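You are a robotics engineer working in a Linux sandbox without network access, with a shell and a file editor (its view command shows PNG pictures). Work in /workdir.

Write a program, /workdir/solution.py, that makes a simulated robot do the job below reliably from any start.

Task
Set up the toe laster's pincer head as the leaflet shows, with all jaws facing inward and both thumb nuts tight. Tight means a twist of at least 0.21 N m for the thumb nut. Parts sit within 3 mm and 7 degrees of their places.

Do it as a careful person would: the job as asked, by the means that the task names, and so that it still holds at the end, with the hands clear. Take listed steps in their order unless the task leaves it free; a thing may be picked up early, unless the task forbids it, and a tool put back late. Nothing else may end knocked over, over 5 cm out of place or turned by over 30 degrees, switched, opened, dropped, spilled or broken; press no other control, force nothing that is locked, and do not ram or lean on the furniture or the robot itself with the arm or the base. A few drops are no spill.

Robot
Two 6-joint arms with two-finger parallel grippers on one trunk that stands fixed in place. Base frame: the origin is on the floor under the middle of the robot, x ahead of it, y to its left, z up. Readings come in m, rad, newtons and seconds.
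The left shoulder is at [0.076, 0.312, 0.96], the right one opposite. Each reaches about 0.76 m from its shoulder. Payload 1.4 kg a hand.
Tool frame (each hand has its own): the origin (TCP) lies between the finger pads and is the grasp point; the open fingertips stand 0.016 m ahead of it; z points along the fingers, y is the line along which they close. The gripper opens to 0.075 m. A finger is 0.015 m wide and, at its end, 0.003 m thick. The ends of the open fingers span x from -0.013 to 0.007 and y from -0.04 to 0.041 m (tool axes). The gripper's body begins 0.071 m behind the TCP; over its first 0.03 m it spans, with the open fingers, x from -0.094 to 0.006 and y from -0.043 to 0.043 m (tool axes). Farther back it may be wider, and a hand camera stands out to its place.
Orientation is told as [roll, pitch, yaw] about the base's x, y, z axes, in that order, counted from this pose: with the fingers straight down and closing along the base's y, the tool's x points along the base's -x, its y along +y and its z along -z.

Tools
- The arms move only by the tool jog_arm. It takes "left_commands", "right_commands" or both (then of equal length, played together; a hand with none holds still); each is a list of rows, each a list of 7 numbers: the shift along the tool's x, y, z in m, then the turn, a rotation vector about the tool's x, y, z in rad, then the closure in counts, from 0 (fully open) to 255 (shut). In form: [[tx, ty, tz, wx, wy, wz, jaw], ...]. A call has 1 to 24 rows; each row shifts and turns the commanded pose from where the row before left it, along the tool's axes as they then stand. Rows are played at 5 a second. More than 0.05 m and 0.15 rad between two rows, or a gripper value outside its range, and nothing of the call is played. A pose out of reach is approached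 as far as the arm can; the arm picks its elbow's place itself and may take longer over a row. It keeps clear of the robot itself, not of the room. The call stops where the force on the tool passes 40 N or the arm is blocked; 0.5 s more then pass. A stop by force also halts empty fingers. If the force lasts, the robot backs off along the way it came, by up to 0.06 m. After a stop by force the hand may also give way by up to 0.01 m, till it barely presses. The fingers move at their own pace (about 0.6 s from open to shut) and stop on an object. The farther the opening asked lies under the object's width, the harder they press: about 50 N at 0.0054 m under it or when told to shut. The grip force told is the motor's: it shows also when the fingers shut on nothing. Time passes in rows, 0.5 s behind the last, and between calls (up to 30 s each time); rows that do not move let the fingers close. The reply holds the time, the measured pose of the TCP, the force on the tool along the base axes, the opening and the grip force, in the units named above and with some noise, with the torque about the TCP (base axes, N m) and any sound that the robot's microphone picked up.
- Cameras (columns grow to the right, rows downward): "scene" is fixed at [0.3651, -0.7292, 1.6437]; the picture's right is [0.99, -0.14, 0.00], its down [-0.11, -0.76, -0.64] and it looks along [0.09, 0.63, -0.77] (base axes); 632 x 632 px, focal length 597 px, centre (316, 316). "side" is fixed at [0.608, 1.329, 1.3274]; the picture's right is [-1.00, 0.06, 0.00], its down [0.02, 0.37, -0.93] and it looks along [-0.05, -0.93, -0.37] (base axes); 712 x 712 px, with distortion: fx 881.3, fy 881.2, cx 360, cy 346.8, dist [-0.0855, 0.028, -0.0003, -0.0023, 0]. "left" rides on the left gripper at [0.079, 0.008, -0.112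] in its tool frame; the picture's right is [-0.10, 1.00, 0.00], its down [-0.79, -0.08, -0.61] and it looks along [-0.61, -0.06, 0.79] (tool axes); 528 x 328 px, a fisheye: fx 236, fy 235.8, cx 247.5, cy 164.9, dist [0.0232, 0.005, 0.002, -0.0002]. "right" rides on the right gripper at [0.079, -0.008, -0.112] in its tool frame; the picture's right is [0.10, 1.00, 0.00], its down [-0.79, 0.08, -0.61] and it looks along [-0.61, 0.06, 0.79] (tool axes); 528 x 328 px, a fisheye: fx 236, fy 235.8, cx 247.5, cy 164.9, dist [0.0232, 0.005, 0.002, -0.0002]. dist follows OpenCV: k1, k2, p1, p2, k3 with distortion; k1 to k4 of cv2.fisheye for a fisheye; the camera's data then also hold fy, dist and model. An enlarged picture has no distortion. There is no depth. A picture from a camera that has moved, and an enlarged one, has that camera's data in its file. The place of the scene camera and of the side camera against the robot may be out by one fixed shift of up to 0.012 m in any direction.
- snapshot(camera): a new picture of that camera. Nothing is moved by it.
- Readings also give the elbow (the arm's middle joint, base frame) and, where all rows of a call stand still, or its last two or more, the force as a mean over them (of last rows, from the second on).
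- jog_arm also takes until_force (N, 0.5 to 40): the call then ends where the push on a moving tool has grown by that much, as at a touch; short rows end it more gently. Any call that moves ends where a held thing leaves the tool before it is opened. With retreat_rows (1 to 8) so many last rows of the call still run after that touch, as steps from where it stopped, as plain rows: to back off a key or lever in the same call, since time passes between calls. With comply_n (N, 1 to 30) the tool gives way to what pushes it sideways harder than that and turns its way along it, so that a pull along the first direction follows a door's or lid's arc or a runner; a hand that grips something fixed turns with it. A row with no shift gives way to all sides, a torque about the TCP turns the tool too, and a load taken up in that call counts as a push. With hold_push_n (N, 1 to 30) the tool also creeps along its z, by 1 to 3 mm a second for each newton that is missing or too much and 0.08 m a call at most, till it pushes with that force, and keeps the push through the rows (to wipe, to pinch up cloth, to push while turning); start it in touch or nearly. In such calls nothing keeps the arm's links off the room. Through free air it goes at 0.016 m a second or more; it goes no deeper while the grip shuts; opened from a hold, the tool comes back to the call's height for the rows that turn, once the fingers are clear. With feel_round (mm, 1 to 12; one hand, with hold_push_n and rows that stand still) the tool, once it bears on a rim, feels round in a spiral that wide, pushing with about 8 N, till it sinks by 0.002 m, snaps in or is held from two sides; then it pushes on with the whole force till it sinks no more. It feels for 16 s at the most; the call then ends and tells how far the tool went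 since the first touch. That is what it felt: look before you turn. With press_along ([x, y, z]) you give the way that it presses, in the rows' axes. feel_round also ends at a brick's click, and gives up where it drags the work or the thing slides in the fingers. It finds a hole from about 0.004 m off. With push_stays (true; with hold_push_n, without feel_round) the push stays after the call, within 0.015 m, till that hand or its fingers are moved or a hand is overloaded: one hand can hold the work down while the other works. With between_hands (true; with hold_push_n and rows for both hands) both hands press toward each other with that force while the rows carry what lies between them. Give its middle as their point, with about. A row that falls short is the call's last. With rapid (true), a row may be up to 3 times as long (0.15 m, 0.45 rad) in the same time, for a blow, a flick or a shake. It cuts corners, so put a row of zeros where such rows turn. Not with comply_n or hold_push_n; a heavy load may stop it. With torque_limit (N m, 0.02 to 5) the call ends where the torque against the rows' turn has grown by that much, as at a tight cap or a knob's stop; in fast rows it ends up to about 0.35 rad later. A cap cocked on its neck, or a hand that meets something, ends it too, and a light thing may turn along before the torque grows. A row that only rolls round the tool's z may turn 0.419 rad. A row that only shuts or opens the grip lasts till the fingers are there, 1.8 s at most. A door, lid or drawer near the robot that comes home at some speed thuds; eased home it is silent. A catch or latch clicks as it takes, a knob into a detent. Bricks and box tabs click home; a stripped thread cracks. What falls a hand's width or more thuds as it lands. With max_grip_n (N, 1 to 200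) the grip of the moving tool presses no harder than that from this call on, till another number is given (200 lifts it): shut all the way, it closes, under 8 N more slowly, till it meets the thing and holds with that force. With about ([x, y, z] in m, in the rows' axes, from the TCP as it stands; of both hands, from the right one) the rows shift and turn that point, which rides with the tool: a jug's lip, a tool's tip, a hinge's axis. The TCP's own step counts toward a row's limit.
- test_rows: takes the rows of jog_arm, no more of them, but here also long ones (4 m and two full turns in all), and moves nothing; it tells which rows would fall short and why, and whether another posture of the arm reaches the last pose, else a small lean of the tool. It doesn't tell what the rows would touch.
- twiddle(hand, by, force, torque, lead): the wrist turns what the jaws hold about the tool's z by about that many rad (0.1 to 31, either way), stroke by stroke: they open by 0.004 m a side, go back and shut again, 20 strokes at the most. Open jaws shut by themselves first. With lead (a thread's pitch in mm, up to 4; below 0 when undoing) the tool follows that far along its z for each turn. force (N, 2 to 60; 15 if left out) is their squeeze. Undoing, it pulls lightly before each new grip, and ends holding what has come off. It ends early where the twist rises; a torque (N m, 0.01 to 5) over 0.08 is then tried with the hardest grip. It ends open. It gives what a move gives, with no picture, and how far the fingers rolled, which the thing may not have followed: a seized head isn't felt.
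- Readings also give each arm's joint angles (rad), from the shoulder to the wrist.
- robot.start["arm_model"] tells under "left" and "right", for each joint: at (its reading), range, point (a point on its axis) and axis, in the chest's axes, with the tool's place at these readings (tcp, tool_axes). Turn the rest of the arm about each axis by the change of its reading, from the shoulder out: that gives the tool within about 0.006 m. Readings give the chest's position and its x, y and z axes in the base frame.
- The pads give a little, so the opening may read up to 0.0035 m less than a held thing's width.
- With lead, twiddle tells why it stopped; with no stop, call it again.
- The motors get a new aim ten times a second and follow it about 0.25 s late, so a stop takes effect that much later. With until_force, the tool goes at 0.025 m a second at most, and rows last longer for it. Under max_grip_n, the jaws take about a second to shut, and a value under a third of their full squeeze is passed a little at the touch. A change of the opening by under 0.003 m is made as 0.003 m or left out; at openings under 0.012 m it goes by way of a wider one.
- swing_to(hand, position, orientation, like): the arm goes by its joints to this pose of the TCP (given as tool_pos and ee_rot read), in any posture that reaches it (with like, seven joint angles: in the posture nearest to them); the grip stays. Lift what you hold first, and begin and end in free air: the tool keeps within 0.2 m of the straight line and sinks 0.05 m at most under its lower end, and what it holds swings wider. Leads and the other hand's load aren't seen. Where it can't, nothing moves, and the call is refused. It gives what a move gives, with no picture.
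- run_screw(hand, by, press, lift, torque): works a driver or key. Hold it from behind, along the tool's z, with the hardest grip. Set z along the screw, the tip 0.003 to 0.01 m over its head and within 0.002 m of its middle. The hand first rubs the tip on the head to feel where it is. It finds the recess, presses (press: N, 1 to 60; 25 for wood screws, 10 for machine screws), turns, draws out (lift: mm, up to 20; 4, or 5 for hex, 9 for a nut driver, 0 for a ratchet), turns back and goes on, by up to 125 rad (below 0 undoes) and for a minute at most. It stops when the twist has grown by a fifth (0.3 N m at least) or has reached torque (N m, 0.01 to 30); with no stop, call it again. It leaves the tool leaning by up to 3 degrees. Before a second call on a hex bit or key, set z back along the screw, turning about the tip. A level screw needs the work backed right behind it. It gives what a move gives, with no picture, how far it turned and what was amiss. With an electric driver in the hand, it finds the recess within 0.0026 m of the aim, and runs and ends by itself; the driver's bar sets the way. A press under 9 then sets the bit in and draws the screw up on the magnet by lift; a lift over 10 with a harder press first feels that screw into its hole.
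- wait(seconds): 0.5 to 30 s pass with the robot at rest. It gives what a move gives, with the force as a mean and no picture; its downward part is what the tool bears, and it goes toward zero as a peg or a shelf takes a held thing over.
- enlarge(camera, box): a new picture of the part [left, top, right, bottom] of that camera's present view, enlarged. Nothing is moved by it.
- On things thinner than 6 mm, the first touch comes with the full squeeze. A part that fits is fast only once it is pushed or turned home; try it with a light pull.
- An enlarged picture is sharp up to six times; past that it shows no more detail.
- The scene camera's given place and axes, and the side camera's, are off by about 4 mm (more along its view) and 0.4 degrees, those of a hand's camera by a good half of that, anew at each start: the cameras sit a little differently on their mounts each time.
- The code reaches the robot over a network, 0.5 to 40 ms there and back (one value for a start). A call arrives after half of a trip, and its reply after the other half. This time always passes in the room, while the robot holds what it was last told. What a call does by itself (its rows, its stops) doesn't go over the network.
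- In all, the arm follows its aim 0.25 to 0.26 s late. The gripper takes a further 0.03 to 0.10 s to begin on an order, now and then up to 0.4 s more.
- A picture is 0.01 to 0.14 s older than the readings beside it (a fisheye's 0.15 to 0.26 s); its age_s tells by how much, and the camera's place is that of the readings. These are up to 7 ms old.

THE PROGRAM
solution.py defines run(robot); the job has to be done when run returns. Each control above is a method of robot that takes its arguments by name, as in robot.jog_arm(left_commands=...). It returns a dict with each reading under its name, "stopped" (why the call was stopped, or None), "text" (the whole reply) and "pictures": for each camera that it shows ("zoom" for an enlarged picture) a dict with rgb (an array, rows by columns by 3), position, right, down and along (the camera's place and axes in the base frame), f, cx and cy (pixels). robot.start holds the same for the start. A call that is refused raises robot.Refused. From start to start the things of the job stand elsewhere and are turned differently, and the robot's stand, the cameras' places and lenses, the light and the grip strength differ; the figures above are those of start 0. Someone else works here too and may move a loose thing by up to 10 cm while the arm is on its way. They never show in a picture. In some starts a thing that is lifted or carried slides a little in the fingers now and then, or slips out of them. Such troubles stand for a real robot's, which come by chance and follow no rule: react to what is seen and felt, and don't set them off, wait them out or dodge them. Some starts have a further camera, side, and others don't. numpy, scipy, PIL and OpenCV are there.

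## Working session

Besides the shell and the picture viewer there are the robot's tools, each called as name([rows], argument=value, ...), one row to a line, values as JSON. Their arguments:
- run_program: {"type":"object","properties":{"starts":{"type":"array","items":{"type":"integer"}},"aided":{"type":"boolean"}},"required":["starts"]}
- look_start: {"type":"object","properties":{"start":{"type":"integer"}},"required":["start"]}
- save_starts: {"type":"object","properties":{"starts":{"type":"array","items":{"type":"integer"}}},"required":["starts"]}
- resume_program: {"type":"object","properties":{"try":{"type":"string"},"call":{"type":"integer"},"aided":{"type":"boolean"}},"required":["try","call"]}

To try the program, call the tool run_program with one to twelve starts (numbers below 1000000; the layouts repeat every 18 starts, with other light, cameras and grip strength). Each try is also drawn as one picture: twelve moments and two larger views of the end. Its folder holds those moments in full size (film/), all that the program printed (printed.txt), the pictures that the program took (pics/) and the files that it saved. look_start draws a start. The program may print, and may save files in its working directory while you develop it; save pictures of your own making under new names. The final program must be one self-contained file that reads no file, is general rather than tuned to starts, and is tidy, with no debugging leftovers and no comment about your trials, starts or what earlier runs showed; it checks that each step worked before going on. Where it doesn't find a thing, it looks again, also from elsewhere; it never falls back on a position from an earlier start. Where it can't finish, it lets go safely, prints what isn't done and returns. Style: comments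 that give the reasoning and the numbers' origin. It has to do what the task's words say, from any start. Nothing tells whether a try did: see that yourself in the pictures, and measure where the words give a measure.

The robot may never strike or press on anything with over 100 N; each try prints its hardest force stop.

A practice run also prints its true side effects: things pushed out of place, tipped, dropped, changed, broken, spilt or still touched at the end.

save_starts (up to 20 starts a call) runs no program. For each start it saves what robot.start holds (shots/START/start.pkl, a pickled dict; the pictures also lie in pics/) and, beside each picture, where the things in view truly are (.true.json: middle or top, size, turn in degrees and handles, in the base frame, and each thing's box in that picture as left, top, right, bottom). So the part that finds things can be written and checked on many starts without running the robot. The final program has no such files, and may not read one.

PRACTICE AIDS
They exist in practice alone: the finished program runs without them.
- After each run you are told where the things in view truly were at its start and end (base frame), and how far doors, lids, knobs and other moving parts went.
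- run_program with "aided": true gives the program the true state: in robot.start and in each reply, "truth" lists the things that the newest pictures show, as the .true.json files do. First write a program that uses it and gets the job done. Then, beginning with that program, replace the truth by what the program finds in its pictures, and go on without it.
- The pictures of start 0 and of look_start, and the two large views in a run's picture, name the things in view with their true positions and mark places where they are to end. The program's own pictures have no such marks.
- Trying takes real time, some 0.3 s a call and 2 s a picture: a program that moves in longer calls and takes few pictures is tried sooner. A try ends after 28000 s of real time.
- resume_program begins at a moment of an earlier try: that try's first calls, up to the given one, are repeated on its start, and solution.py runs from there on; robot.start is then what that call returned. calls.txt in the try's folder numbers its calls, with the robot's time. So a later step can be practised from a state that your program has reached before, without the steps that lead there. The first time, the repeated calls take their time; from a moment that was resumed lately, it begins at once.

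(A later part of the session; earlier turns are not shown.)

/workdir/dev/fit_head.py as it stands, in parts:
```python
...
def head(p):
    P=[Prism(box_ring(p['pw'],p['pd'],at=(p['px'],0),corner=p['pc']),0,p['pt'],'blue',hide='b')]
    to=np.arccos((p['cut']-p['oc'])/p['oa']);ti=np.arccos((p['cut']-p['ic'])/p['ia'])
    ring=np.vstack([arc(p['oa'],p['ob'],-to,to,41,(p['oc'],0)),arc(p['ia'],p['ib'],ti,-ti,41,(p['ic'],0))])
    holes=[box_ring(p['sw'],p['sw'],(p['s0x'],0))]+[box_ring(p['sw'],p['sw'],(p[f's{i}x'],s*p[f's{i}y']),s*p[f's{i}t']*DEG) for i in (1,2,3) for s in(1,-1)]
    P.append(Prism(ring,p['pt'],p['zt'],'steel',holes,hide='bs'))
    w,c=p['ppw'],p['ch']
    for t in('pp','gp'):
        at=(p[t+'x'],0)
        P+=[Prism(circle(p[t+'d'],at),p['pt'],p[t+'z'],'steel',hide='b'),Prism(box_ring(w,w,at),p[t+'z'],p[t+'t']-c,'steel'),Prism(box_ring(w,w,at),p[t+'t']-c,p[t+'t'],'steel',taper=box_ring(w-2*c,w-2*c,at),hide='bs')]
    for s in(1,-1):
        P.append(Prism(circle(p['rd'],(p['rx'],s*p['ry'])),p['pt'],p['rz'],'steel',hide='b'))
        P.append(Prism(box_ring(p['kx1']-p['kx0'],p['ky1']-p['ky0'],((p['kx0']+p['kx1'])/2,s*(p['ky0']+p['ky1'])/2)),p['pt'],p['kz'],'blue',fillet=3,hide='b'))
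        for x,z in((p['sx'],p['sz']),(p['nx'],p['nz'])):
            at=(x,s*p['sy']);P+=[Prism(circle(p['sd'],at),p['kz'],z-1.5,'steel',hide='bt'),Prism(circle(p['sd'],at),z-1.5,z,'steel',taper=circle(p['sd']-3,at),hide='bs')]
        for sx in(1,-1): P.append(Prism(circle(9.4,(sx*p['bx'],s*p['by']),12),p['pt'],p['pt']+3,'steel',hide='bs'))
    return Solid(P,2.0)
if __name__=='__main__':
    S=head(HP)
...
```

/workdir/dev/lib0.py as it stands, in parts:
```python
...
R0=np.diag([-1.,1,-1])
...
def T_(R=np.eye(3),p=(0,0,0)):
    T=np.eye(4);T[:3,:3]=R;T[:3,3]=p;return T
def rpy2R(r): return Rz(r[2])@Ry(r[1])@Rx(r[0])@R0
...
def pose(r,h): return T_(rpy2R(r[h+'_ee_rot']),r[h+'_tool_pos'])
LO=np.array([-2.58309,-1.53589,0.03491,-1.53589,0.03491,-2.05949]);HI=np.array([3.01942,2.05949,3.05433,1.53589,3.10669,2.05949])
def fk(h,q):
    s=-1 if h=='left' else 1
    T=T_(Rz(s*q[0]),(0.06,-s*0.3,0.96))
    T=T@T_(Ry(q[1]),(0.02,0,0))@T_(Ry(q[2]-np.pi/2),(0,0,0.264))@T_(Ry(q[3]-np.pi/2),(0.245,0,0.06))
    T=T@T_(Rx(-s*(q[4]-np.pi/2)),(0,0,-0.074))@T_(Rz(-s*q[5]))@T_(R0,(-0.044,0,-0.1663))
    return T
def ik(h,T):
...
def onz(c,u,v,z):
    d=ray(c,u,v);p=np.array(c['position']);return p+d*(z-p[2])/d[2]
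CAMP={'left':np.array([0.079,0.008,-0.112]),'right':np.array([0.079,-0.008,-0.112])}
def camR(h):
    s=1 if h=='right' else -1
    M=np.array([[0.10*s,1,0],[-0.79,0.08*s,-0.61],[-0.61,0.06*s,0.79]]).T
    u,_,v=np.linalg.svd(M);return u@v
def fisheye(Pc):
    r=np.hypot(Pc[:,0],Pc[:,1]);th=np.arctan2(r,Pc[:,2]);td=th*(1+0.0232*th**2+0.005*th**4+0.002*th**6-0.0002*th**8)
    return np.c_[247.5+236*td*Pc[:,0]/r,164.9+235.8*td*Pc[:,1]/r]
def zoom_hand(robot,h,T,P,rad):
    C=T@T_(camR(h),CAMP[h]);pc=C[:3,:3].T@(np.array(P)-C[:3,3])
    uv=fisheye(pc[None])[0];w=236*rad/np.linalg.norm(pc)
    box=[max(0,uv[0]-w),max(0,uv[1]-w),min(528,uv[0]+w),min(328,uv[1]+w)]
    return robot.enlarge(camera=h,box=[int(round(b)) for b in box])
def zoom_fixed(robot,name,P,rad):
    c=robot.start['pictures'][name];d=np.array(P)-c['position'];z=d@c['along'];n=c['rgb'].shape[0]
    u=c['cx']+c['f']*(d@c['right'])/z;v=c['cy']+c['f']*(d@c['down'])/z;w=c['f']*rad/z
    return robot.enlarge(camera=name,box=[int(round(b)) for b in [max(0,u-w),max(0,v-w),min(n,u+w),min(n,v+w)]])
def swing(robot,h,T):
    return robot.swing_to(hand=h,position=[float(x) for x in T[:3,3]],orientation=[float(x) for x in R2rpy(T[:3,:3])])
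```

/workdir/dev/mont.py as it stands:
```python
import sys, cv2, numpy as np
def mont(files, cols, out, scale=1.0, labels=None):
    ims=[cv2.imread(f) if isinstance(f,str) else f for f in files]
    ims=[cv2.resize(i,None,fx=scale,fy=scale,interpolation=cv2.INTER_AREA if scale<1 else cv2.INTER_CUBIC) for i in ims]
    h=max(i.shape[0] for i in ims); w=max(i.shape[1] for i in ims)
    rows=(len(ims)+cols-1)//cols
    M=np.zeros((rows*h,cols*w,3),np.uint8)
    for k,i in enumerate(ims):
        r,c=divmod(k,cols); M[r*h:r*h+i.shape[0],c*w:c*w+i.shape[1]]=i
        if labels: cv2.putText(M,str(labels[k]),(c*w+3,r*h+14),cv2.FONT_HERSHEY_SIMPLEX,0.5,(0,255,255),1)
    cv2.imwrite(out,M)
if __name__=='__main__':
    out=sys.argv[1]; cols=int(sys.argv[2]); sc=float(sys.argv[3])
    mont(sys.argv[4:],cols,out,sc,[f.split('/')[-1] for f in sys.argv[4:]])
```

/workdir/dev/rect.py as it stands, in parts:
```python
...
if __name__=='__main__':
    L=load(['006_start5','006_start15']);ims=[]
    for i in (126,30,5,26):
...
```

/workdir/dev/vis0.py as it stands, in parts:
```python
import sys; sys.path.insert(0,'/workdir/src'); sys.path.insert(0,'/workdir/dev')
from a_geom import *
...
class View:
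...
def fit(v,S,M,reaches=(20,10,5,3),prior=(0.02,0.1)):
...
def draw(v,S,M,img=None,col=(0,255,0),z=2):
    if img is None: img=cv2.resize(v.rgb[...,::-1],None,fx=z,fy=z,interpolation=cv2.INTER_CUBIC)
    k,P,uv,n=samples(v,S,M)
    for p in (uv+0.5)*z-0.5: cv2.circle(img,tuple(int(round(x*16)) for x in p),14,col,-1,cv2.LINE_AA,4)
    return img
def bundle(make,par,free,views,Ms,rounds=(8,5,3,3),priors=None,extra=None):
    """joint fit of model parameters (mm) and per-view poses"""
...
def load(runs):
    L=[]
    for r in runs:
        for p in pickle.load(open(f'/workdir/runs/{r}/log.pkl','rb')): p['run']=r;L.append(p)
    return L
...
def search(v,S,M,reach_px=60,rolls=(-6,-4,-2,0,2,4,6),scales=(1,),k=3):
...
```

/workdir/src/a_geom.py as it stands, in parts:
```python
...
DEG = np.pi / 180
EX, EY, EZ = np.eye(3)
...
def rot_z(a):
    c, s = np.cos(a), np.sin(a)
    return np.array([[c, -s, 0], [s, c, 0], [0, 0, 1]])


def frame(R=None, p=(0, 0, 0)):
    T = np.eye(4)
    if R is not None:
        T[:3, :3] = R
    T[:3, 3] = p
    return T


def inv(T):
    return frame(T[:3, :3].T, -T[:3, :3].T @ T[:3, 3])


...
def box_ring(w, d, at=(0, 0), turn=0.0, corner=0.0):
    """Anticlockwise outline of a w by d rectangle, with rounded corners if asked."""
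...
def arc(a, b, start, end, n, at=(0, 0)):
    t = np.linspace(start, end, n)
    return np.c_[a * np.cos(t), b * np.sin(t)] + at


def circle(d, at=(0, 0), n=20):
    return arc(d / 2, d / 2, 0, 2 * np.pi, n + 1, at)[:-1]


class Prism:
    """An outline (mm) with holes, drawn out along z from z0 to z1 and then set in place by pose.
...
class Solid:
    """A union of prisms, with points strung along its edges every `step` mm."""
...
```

View /workdir/view/a.png

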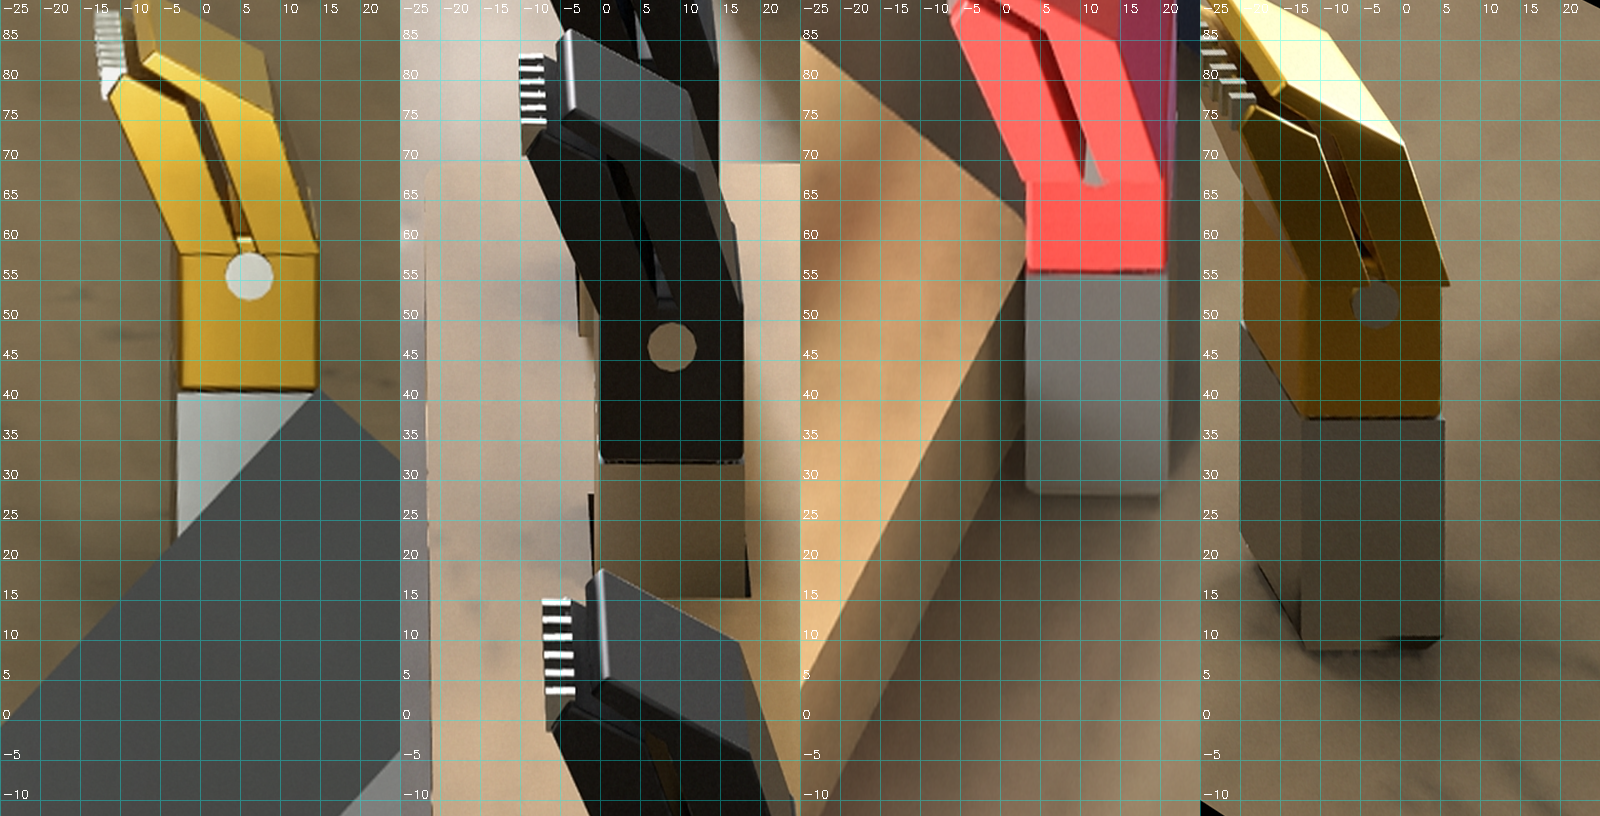

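View /workdir/view/b.png

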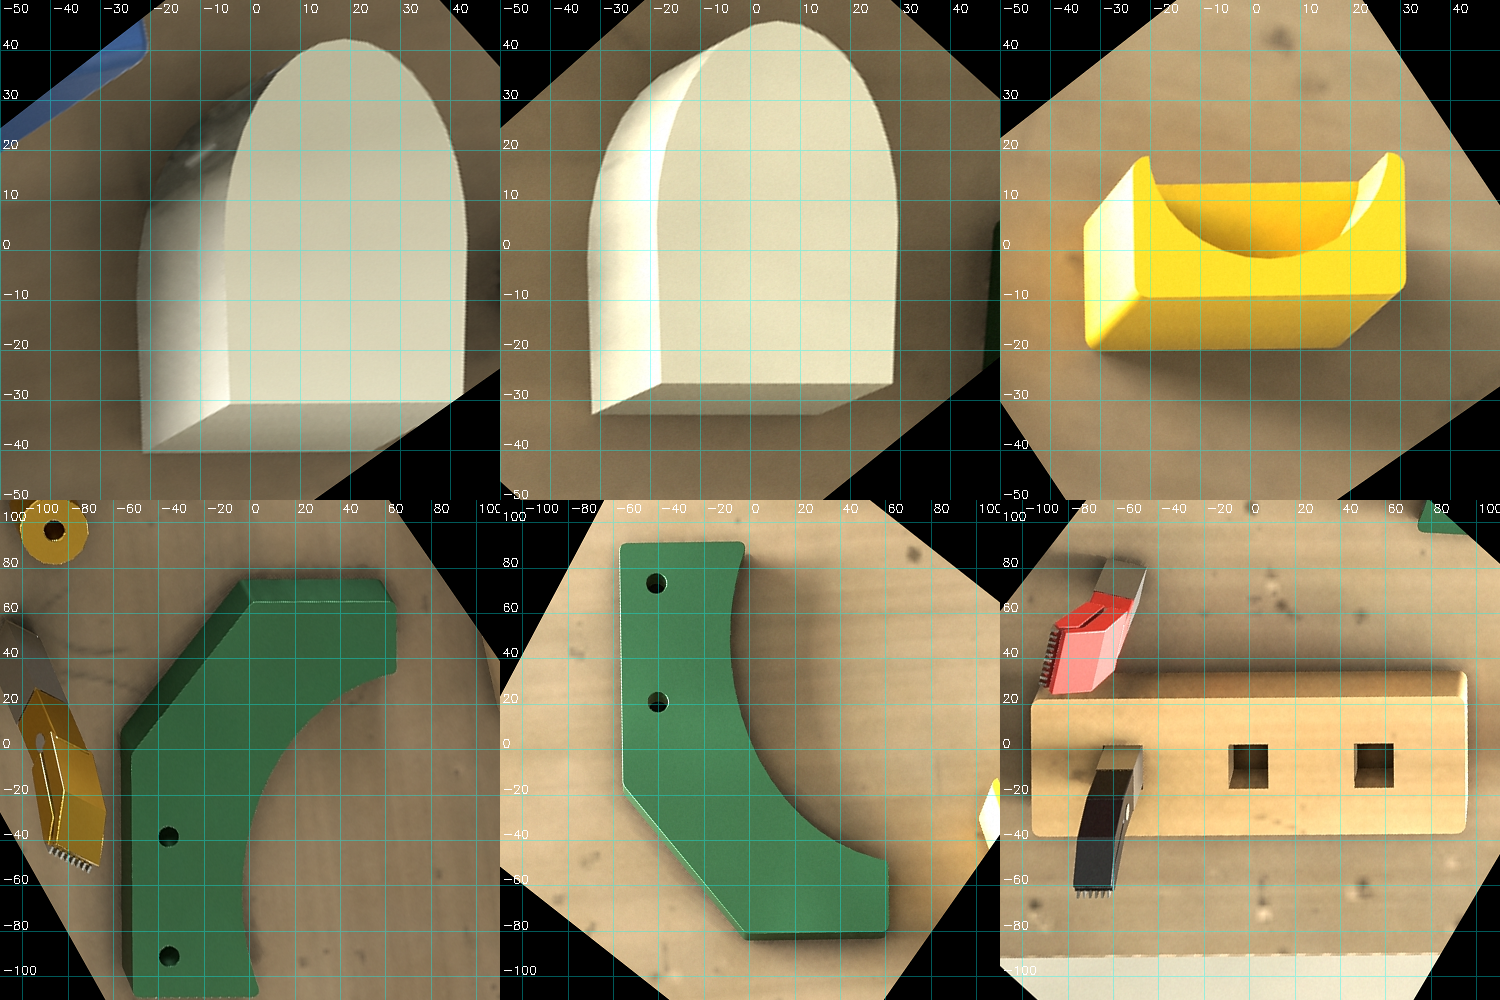

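```bash
cd /workdir/dev; cat > fit_parts.py <<'EOF'
from vis0 import *
SIDEWAYS=frame(np.array([EX,EZ,-EY]).T)
PP=dict(sw=16,sd=17,nw=16,nd=17,ch=2,z1=30,z2=47,w=20,a0=8.5,a1=3.6,a1z=66,a2=-1,a2z=47,b1=14,b1z=69.5,b2=17,b2z=66.5,c0=-8.8,c1=-3,c1z=64.5,c2=12,c2z=73.5,c3=13.3,c3z=71.5,c4=5.5,c4z=67,c5=-1,tx=19,tz=70)
PP=dict(sw=16,sd=17,nw=15.6,nd=16.6,ch=2,z1=30,z2=47,w=20,
  f0=8.5,f1=17.3,f1z=66.8,f2=15.5,f2z=69.5,f3=7.5,f3z=65.5,f4=1,
  r0=-1,r1=5.5,r1z=66,r2=13.5,r2z=70.5,r3=11.5,r3z=72.5,r4=-3,r4z=64.5,r5=-8.8)
def pincer(p):
    c=p['ch'];w=p['w']/2
    return Solid([Prism(box_ring(p['sd']-2*c,p['sw']-2*c),0,c,'steel',taper=box_ring(p['sd'],p['sw']),hide='ts'),
      Prism(box_ring(p['sd'],p['sw']),c,p['z1'],'steel'),Prism(box_ring(p['nd'],p['nw']),p['z1'],p['z2'],'own',hide='bt'),
      Prism([(p['f0'],p['z2']),(p['f1'],p['f1z']),(p['f2'],p['f2z']),(p['f3'],p['f3z']),(p['f4'],p['z2'])],-w,w,'own',pose=SIDEWAYS),
      Prism([(p['r0'],p['z2']),(p['r1'],p['r1z']),(p['r2'],p['r2z']),(p['r3'],p['r3z']),(p['r4'],p['r4z']),(p['r5'],p['z2'])],-w,w,'own',pose=SIDEWAYS)],1.0)
PAD=dict(a=40,b=24,c=-4,x0=-36,w0=23,h=20)
def pad(p): return Solid([Prism(np.vstack([arc(p['a'],p['b'],-np.pi/2,np.pi/2,17,(p['c'],0)),[(p['x0'],p['w0']),(p['x0'],-p['w0'])]]),0,p['h'],'own')])
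GU=dict(l=28,w=54,r=3,h=38,h0=20,c=19,R=25,e=14)
def guide(p):
    ring=box_ring(p['l'],p['w'],corner=p['r']);a=np.arccos((p['c']-p['e'])/p['R'])
    top=np.vstack([[(p['e'],p['w']/2-1.5),(p['l']/2-p['r'],p['w']/2)],ring[6:18],[(p['l']/2-p['r'],-p['w']/2),(p['e'],-p['w']/2+1.5)],arc(p['R'],p['R'],np.pi+a,np.pi-a,17,(p['c'],0))])
    return Solid([Prism(ring,0,p['h0'],'own',hide='t'),Prism(top,p['h0'],p['h'],'own',hide='b'),Prism(box_ring(0.1,44,(p['l']/2-0.05,0)),p['h0']-1,p['h0'],'own',hide='bs')])
NUT=dict(d=29.6,h=16,h0=5,d0=18,hole=8.6)
def nut(p): return Solid([Prism(circle(p['d'],n=28),p['h0'],p['h'],'own',[circle(p['hole'])]),Prism(circle(p['d0']),0,p['h0'],'own',hide='t')])
PL=dict(x0=-18,x1=154,y0=16,y1=-100,k0=88,k1=-37,c=26,cy=-112,a=100,b=80,hd=9,hd2=9,hx=52,h=10)
def plate(p,s=1):
    t0=np.arccos((p['x0']-p['c'])/p['a']);t1=np.arcsin((p['y1']-p['cy'])/p['b'])
    ring=np.vstack([[(p['x0'],p['y0']),(p['k0'],p['y0']),(p['x1'],p['k1']),(p['x1'],p['y1'])],arc(p['a'],p['b'],t1,t0,25,(p['c'],p['cy']))])*[1,s]
    return Solid([Prism(ring,0,p['h'],'own',[circle(p['hd']),circle(p['hd2'],(p['hx'],0))])],2.5)
def start(t,name):
    c=np.array(t['centre']);c[2]=t['foot_top_z'][0];T=frame(rot_z(t['yaw']*DEG),c)
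    if 'pincer' in name: return T@frame(rot_z(-np.pi/2))@frame(None,(-0.005,0,0))
    if name=='wiper plate':
        if t['tilt']: return T@frame(rot_z(-np.pi/2))@frame(None,(-0.068,-0.042,0))
        return T@frame(rot_z(np.pi/2))@frame(None,(-0.068,0.042,0))
    return T@frame(rot_z(np.pi/2))
def do(name,make,par,fixed,L,mk2=None):
    V=[];Ms=[];S=make(par);I=[]
    for i,p in enumerate(L):
        if p['tag'][0]!=name: continue
        t=p['tag'][2];v=View(p);hand=p['tag'][1] in('left','right');T=start(t,name)
        if name=='wiper plate' and t['tilt']: T=T@frame(np.diag([1.,-1,-1]),(0,0,0.01))
        M=search(v,S,inv(v.pose)@T,int(v.f*0.12) if hand else 150,(-6,-3,0,3,6) if hand else(0,),(0.93,1,1.07) if hand else(1,),4)
        M,sc=fit(v,S,M,(10,6,4,3),(0.004,0.03) if hand else(0.001,0.003))
        if sc>0.36: V.append(v);Ms.append(M);I.append((i,round(sc,2)))
    print(name,I)
    par,Ms=bundle(make,par,[k for k in par if k not in fixed],V,Ms,(10,8,6,5,4,3,3))
    S=make(par);st=max(1,len(V)//4)
    return [cv2.resize(draw(V[j],S,Ms[j],z=1.2),(390,390),interpolation=cv2.INTER_AREA) for j in range(0,len(V),st)][:4],par
if __name__=='__main__':
    L=load(['006_start5','006_start15']);ims=[]
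    if sys.argv[1]=='p':
        for n,w in(('corner pincer',20),('toe pincer',26),('side pincer',16)):
            a,p=do(n,pincer,dict(PP,w=w),['w'],L);ims+=a
    else:
        for n,mk,p,fx in(('insole pad',pad,PAD,['x0','h']),('last guide',guide,GU,['w','h']),('thumb nut',nut,NUT,['d']),('wiper plate',plate,PL,['hx'])):
            a,p=do(n,mk,p,fx,L);ims+=a
    mont(ims,4,'../view/'+sys.argv[1]+'.png')
EOF
python3 fit_parts.py p & python3 fit_parts.py q; wait
python3 - <<'EOF'
import sys; sys.path.insert(0,'/workdir/dev')
src=open('/workdir/dev/fit_head.py').read().split("if __name__")[0]
src=src.replace("box_ring(p['sw'],p['sw'],","box_ring(p['sl'],p['sw'],").replace("0,p['pt'],'blue',hide='b')","p['z0'],p['pt'],'blue',fillet=1)")
exec(src)
par,idx,Ms=pickle.load(open('/workdir/dev/head_fit.pkl','rb'));par.update(pw=250,pd=270,pc=15,sl=17.3,z0=0,kz=86)
L=load(['006_start5','006_start15']);V=[View(L[i]) for i in idx]
par,Ms=bundle(head,par,[k for k in par if k not in('sy','kz')],V,list(Ms),(6,5,4,3,3,3))
pickle.dump((par,idx,Ms),open('/workdir/dev/head_fit2.pkl','wb'))
EOF
```

```text
insole pad [(12, np.float64(0.76)), (86, np.float64(0.8)), (87, np.float64(0.78)), (88, np.float64(0.84)), (89, np.float64(0.83)), (112, np.float64(0.83)), (173, np.float64(0.84)), (174, np.float64(0.84)), (175, np.float64(0.82)), (176, np.float64(0.83))]
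rms px 0.22 a=39.97(0.13) b=24.03(0.05) c=-4.00(0.11) w0=23.02(0.05)
last guide [(13, np.float64(0.69)), (33, np.float64(0.38)), (67, np.float64(0.44)), (113, np.float64(0.67)), (152, np.float64(0.6)), (153, np.float64(0.71)), (154, np.float64(0.72)), (155, np.float64(0.64))]
rms px 0.62 l=28.08(0.02) r=2.86(0.03) h0=19.92(0.04) c=17.45(0.04) R=24.23(0.03) e=13.94(0.02)
thumb nut [(16, np.float64(0.65)), (17, np.float64(0.59)), (36, np.float64(0.7)), (37, np.float64(0.67)), (73, np.float64(0.73)), (94, np.float64(0.73)), (95, np.float64(0.73)), (96, np.float64(0.75)), (97, np.float64(0.72)), (116, np.float64(0.62)), (117, np.float64(0.64)), (137, np.float64(0.6)), (160, np.float64(0.71)), (161, np.float64(0.71)), (162, np.float64(0.71))]
rms px 0.74 h=15.76(0.07) h0=5.21(0.07) d0=18.00(0.15) hole=8.86(0.02)
wiper plate [(14, np.float64(0.77)), (15, np.float64(0.66)), (34, np.float64(0.77)), (69, np.float64(0.72)), (70, np.float64(0.72)), (71, np.float64(0.73)), (72, np.float64(0.73)), (90, np.float64(0.7)), (91, np.float64(0.69)), (92, np.float64(0.72)), (93, np.float64(0.66)), (114, np.float64(0.75)), (115, np.float64(0.69)), (134, np.float64(0.69)), (135, np.float64(0.67)), (156, np.float64(0.69)), (157, np.float64(0.69)), (158, np.float64(0.69)), (159, np.float64(0.69)), (177, np.float64(0.69)), (178, np.float64(0.67)), (179, np.float64(0.78))]
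rms px 0.54 x0=-17.86(0.04) x1=153.87(0.12) y0=15.69(0.03) y1=-100.01(0.11) k0=87.90(0.08) k1=-37.28(0.07) c=25.66(0.08) cy=-113.34(0.28) a=98.84(0.14) b=81.24(0.27) hd=8.43(0.04) hd2=8.33(0.05) h=9.86(0.03)
corner pincer [(6, np.float64(0.55)), (7, np.float64(0.61)), (26, np.float64(0.52)), (27, np.float64(0.41)), (59, np.float64(0.67)), (60, np.float64(0.57)), (61, np.float64(0.66)), (62, np.float64(0.64)), (82, np.float64(0.58)), (83, np.float64(0.64)), (84, np.float64(0.58)), (85, np.float64(0.54)), (106, np.float64(0.59)), (107, np.float64(0.6)), (126, np.float64(0.51)), (127, np.float64(0.52)), (149, np.float64(0.58)), (150, np.float64(0.59)), (169, np.float64(0.56)), (170, np.float64(0.58)), (171, np.float64(0.63)), (172, np.float64(0.49))]
rms px 0.77 sw=16.37(0.02) sd=18.32(0.02) nw=16.01(0.02) nd=17.32(0.03) ch=-0.54(0.19) z1=27.61(0.19) z2=46.08(0.20) f0=9.21(0.03) f1=17.74(0.03) f1z=65.23(0.21) f2=15.86(0.02) f2z=69.34(0.21) f3=7.98(0.04) f3z=64.91(0.21) f4=1.24(0.03) r0=-0.92(0.03) r1=6.44(0.05) r1z=65.54(0.22) r2=14.10(0.02) r2z=70.29(0.21) r3=12.18(0.03) r3z=72.06(0.21) r4=-3.07(0.02) r4z=64.04(0.21) r5=-8.79(0.02)
toe pincer [(5, np.float64(0.51)), (25, np.float64(0.6)), (55, np.float64(0.54)), (56, np.float64(0.53)), (57, np.float64(0.58)), (58, np.float64(0.59)), (105, np.float64(0.61)), (125, np.float64(0.57)), (145, np.float64(0.64)), (146, np.float64(0.65)), (147, np.float64(0.55)), (148, np.float64(0.65))]
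rms px 0.73 sw=16.23(0.03) sd=18.27(0.02) nw=16.05(0.04) nd=17.63(0.03) ch=-0.44(0.23) z1=27.35(0.23) z2=45.76(0.24) f0=8.98(0.04) f1=18.15(0.03) f1z=65.59(0.24) f2=15.58(0.03) f2z=69.41(0.24) f3=7.91(0.05) f3z=64.59(0.26) f4=1.17(0.03) r0=-1.20(0.05) r1=6.13(0.07) r1z=65.10(0.26) r2=14.08(0.03) r2z=70.05(0.24) r3=12.08(0.03) r3z=71.77(0.24) r4=-2.91(0.03) r4z=63.82(0.24) r5=-8.89(0.02)
side pincer [(8, np.float64(0.45)), (9, np.float64(0.5)), (10, np.float64(0.48)), (11, np.float64(0.5)), (28, np.float64(0.43)), (30, np.float64(0.4)), (31, np.float64(0.37)), (63, np.float64(0.54)), (64, np.float64(0.52)), (65, np.float64(0.68)), (66, np.float64(0.55)), (108, np.float64(0.46)), (109, np.float64(0.58)), (110, np.float64(0.45)), (111, np.float64(0.49)), (128, np.float64(0.49)), (129, np.float64(0.46)), (130, np.float64(0.42)), (131, np.float64(0.48)), (151, np.float64(0.54))]
rms px 0.81 sw=16.46(0.03) sd=18.48(0.02) nw=15.69(0.03) nd=18.06(0.03) ch=1.71(0.45) z1=27.66(0.44) z2=46.39(0.44) f0=9.15(0.03) f1=18.23(0.03) f1z=65.87(0.44) f2=15.79(0.03) f2z=69.65(0.44) f3=7.98(0.03) f3z=64.71(0.44) f4=1.34(0.02) r0=-0.90(0.02) r1=6.09(0.04) r1z=65.23(0.44) r2=14.09(0.03) r2z=70.37(0.44) r3=12.15(0.02) r3z=72.34(0.44) r4=-3.20(0.02) r4z=64.02(0.44) r5=-8.98(0.02)
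rms px 0.55 pw=249.71(0.06) pd=269.97(0.07) pt=10.37(0.04) pc=15.15(0.08) bx=109.89(0.04) by=119.96(0.04) zt=27.84(0.03) oc=-11.91(0.06) oa=97.88(0.06) ob=77.96(0.02) ic=-11.94(0.05) ia=62.83(0.05) ib=42.88(0.01) cut=-51.94(0.03) sw=16.61(0.02) s0x=67.95(0.04) s1x=50.09(0.04) s1y=37.79(0.02) s1t=47.21(0.14) s2x=11.38(0.03) s2y=57.33(0.02) s2t=77.18(0.13) s3x=-31.31(0.03) s3y=58.09(0.02) s3t=100.54(0.13) ppx=-4.07(0.03) ppd=25.13(0.02) ppz=48.15(0.03) ppw=12.14(0.02) ppt=60.53(0.04) gpx=-94.98(0.04) gpd=25.09(0.02) gpz=38.12(0.04) gpt=50.79(0.04) ch=1.68(0.02) rx=98.75(0.04) ry=62.03(0.02) rd=16.03(0.02) rz=86.08(0.05) kx0=-55.96(0.03) kx1=29.77(0.03) ky0=98.97(0.02) ky1=124.91(0.03) sx=-38.05(0.04) sz=105.06(0.03) nx=13.85(0.04) nz=99.15(0.04) sd=8.31(0.02) px=-0.05(0.03) sl=18.52(0.02) z0=-1.41(0.05)
```

View /workdir/view/p.png

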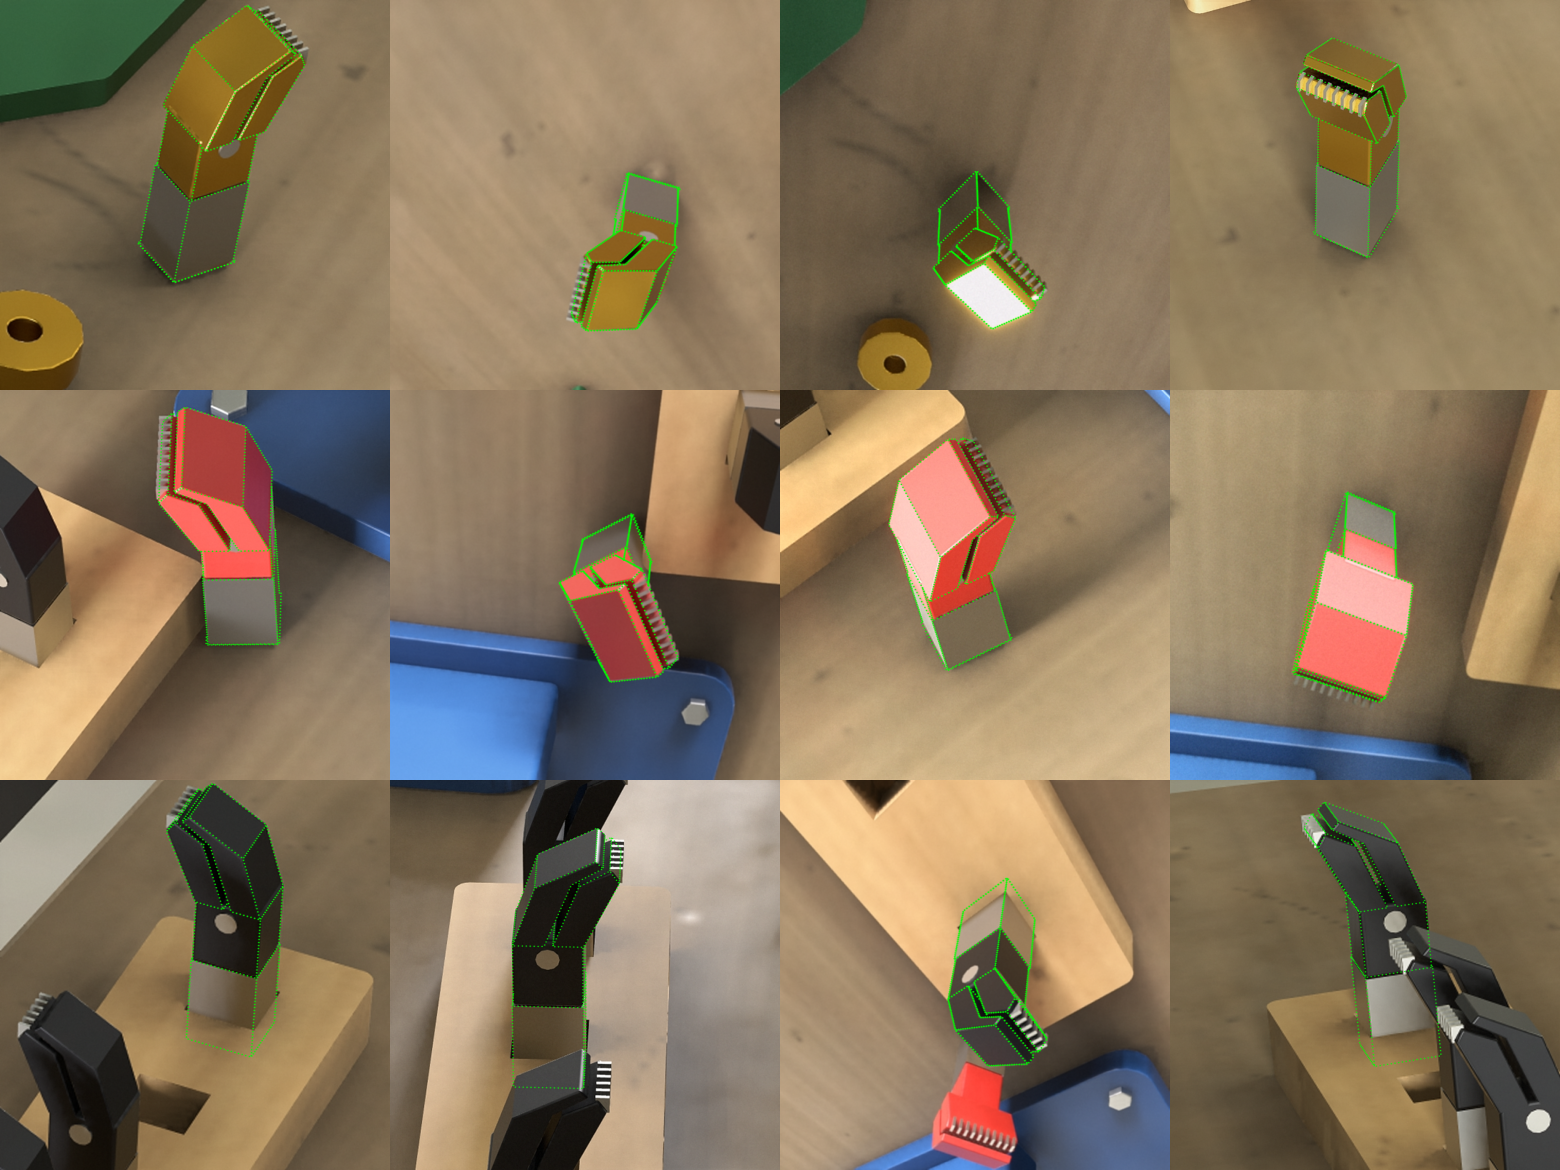

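View /workdir/view/q.png

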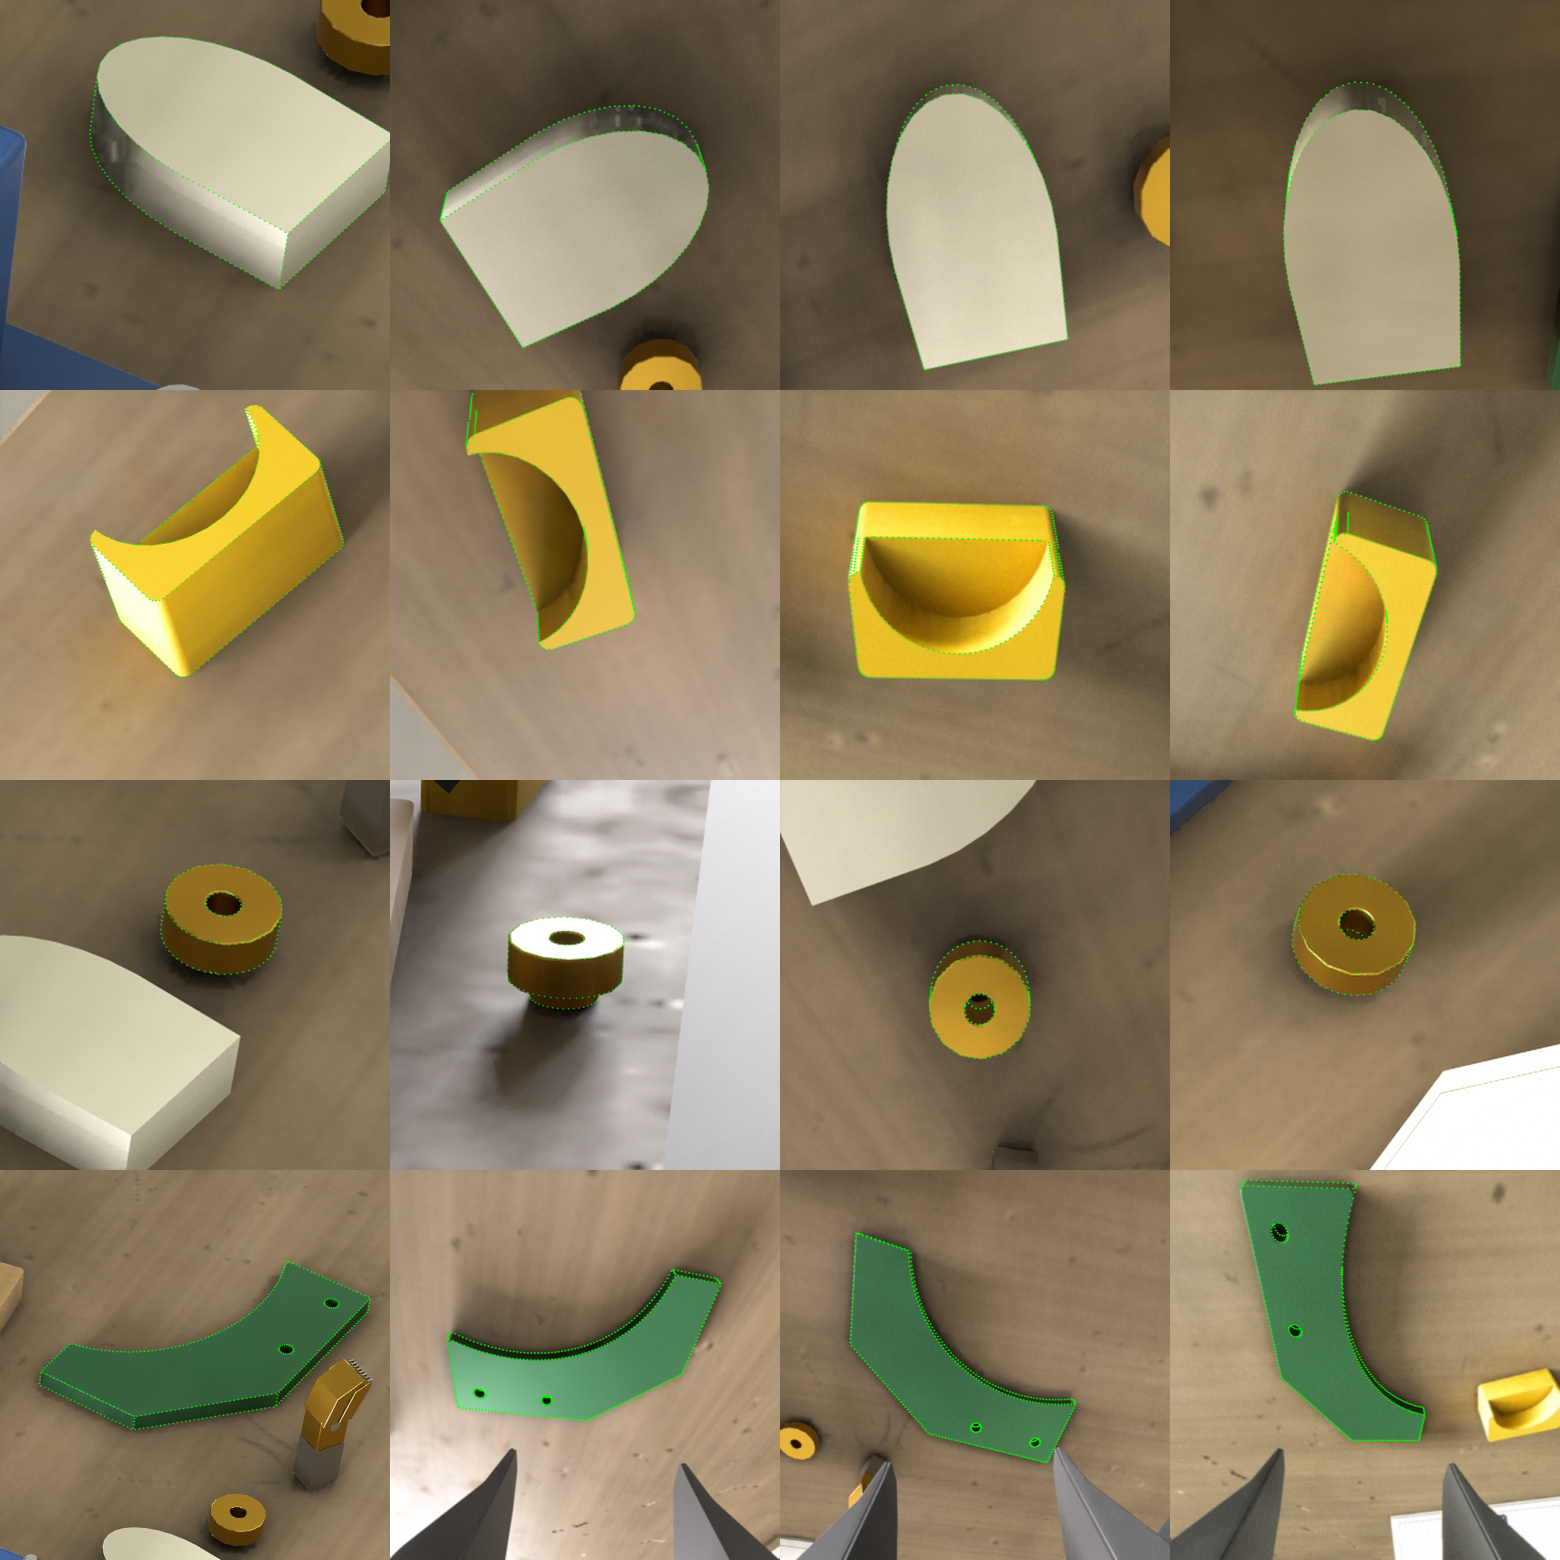

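```bash
cd /workdir; cat > solution.py <<'EOF'
import sys, os, time
sys.path.insert(0,'/workdir/dev')
from lib0 import *
def run(robot):
    log=[];rng=np.random.default_rng(1)
    def strip(rr): return {k:v for k,v in rr.items() if k not in('pictures','truth','text')}
    def keep(r,tag,rr=None,cmd=None):
        p=dict(r['pictures']['zoom']) if r else {}; p['tag']=tag; p['read']=None if rr is None else strip(rr); p['cmd']=cmd
        log.append(p)
    park={'left':T_(R0,(0.25,0.50,1.0)),'right':T_(R0,(0.25,-0.50,1.0))}
    for h in park: swing(robot,h,park[h])
    r=robot.snapshot(camera='scene');c=r['pictures']['scene'];im=c['rgb'].astype(int)
    m=((im[...,2]>1.5*im[...,0])&(im[...,2]>1.2*im[...,1])&(im[...,2]>25)).astype(np.uint8)
    m=cv2.morphologyEx(m,cv2.MORPH_CLOSE,np.ones((9,9)))
    k,l,st,ce=cv2.connectedComponentsWithStats(m)
    j=max([j for j in range(1,k) if abs(onz(c,*ce[j],0.77)[1])<0.3 and 0.2<onz(c,*ce[j],0.77)[0]<0.7],key=lambda j:st[j,4]);H=onz(c,*ce[j],0.77);print('head',H)
    keep(zoom_fixed(robot,'scene',H,0.19),('head','scene',H))
    for h in ('right','left'):
        s=1 if h=='left' else -1
        got=0
        for it in range(5000):
            if got>=36: break
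            R=rpy2R([rng.uniform(-.4,.4),rng.uniform(-.7,.6),rng.uniform(-2.2,2.2)])
            p=np.array([rng.uniform(0.22,H[0]+0.08),rng.uniform(-0.1,0.5)*s+H[1],rng.uniform(0.89,0.95)])
            T=T_(R,p);C=T@T_(camR(h),CAMP[h]);pc=C[:3,:3].T@(H-C[:3,3])
            q=ik(h,T)
            if q is None or min((q-LO).min(),(HI-q).min())<0.06 or C[2,3]<0.9 or C[0,3]<0.2: continue
            uv=fisheye(pc[None])[0]
            if not(110<uv[0]<400 and 50<uv[1]<170): continue
            try: swing(robot,h,T)
            except robot.Refused as e: print(h,q,e);continue
            r=robot.wait(seconds=0.5);got+=1
            keep(zoom_hand(robot,h,pose(r,h),H,0.16),('head',h),r,T)
            if got%12==0:
                # small joint steps there and back
                q=ik(h,T)
                for j,d in [(0,.02),(0,-.04),(1,-.02),(1,.04),(2,-.02),(2,.04),(3,-.04),(3,.08),(4,.04),(4,-.08),(5,.06),(5,-.12)]:
                    q[j]+=d;T2=fk(h,q);D=np.linalg.inv(T)@T2;T=T2
                    row=[*D[:3,3],*Rot.from_matrix(D[:3,:3]).as_rotvec(),0]
                    r=robot.jog_arm(**{h+'_commands':[[float(x) for x in row],[0]*7]})
                    keep(zoom_hand(robot,h,pose(r,h),H,0.16),('head',h,'step'),r,T)
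        T=T_(R0,(H[0]-0.03,H[1]+s*0.15,0.92));swing(robot,h,T)
        for jaw in (0,128,200,255):
            r=robot.jog_arm(**{h+'_commands':[[0]*6+[jaw]]*4})
            keep(robot.enlarge(camera=h,box=[100,60,400,328]),('grip',h),r,T)
            keep(robot.enlarge(camera=h,box=[170,70,330,230]),('grip',h),r,T)
        r=robot.jog_arm(**{h+'_commands':[[0]*6+[0]]*4})
        for yaw in (0,0.8,-0.8,1.57*-s):
            T=T_(rpy2R([0,0,yaw]),T[:3,3])
            try: swing(robot,h,T)
            except robot.Refused: continue
            r=robot.wait(seconds=0.5)
            for cam in('scene','side'): keep(zoom_fixed(robot,cam,T[:3,3]+[0,0,0.12],0.19),('body',cam,h),r,T)
        swing(robot,h,park[h])
    pickle.dump(log,open('log.pkl','wb'))
    print(len(log))
EOF
```

```text
(no output)
```

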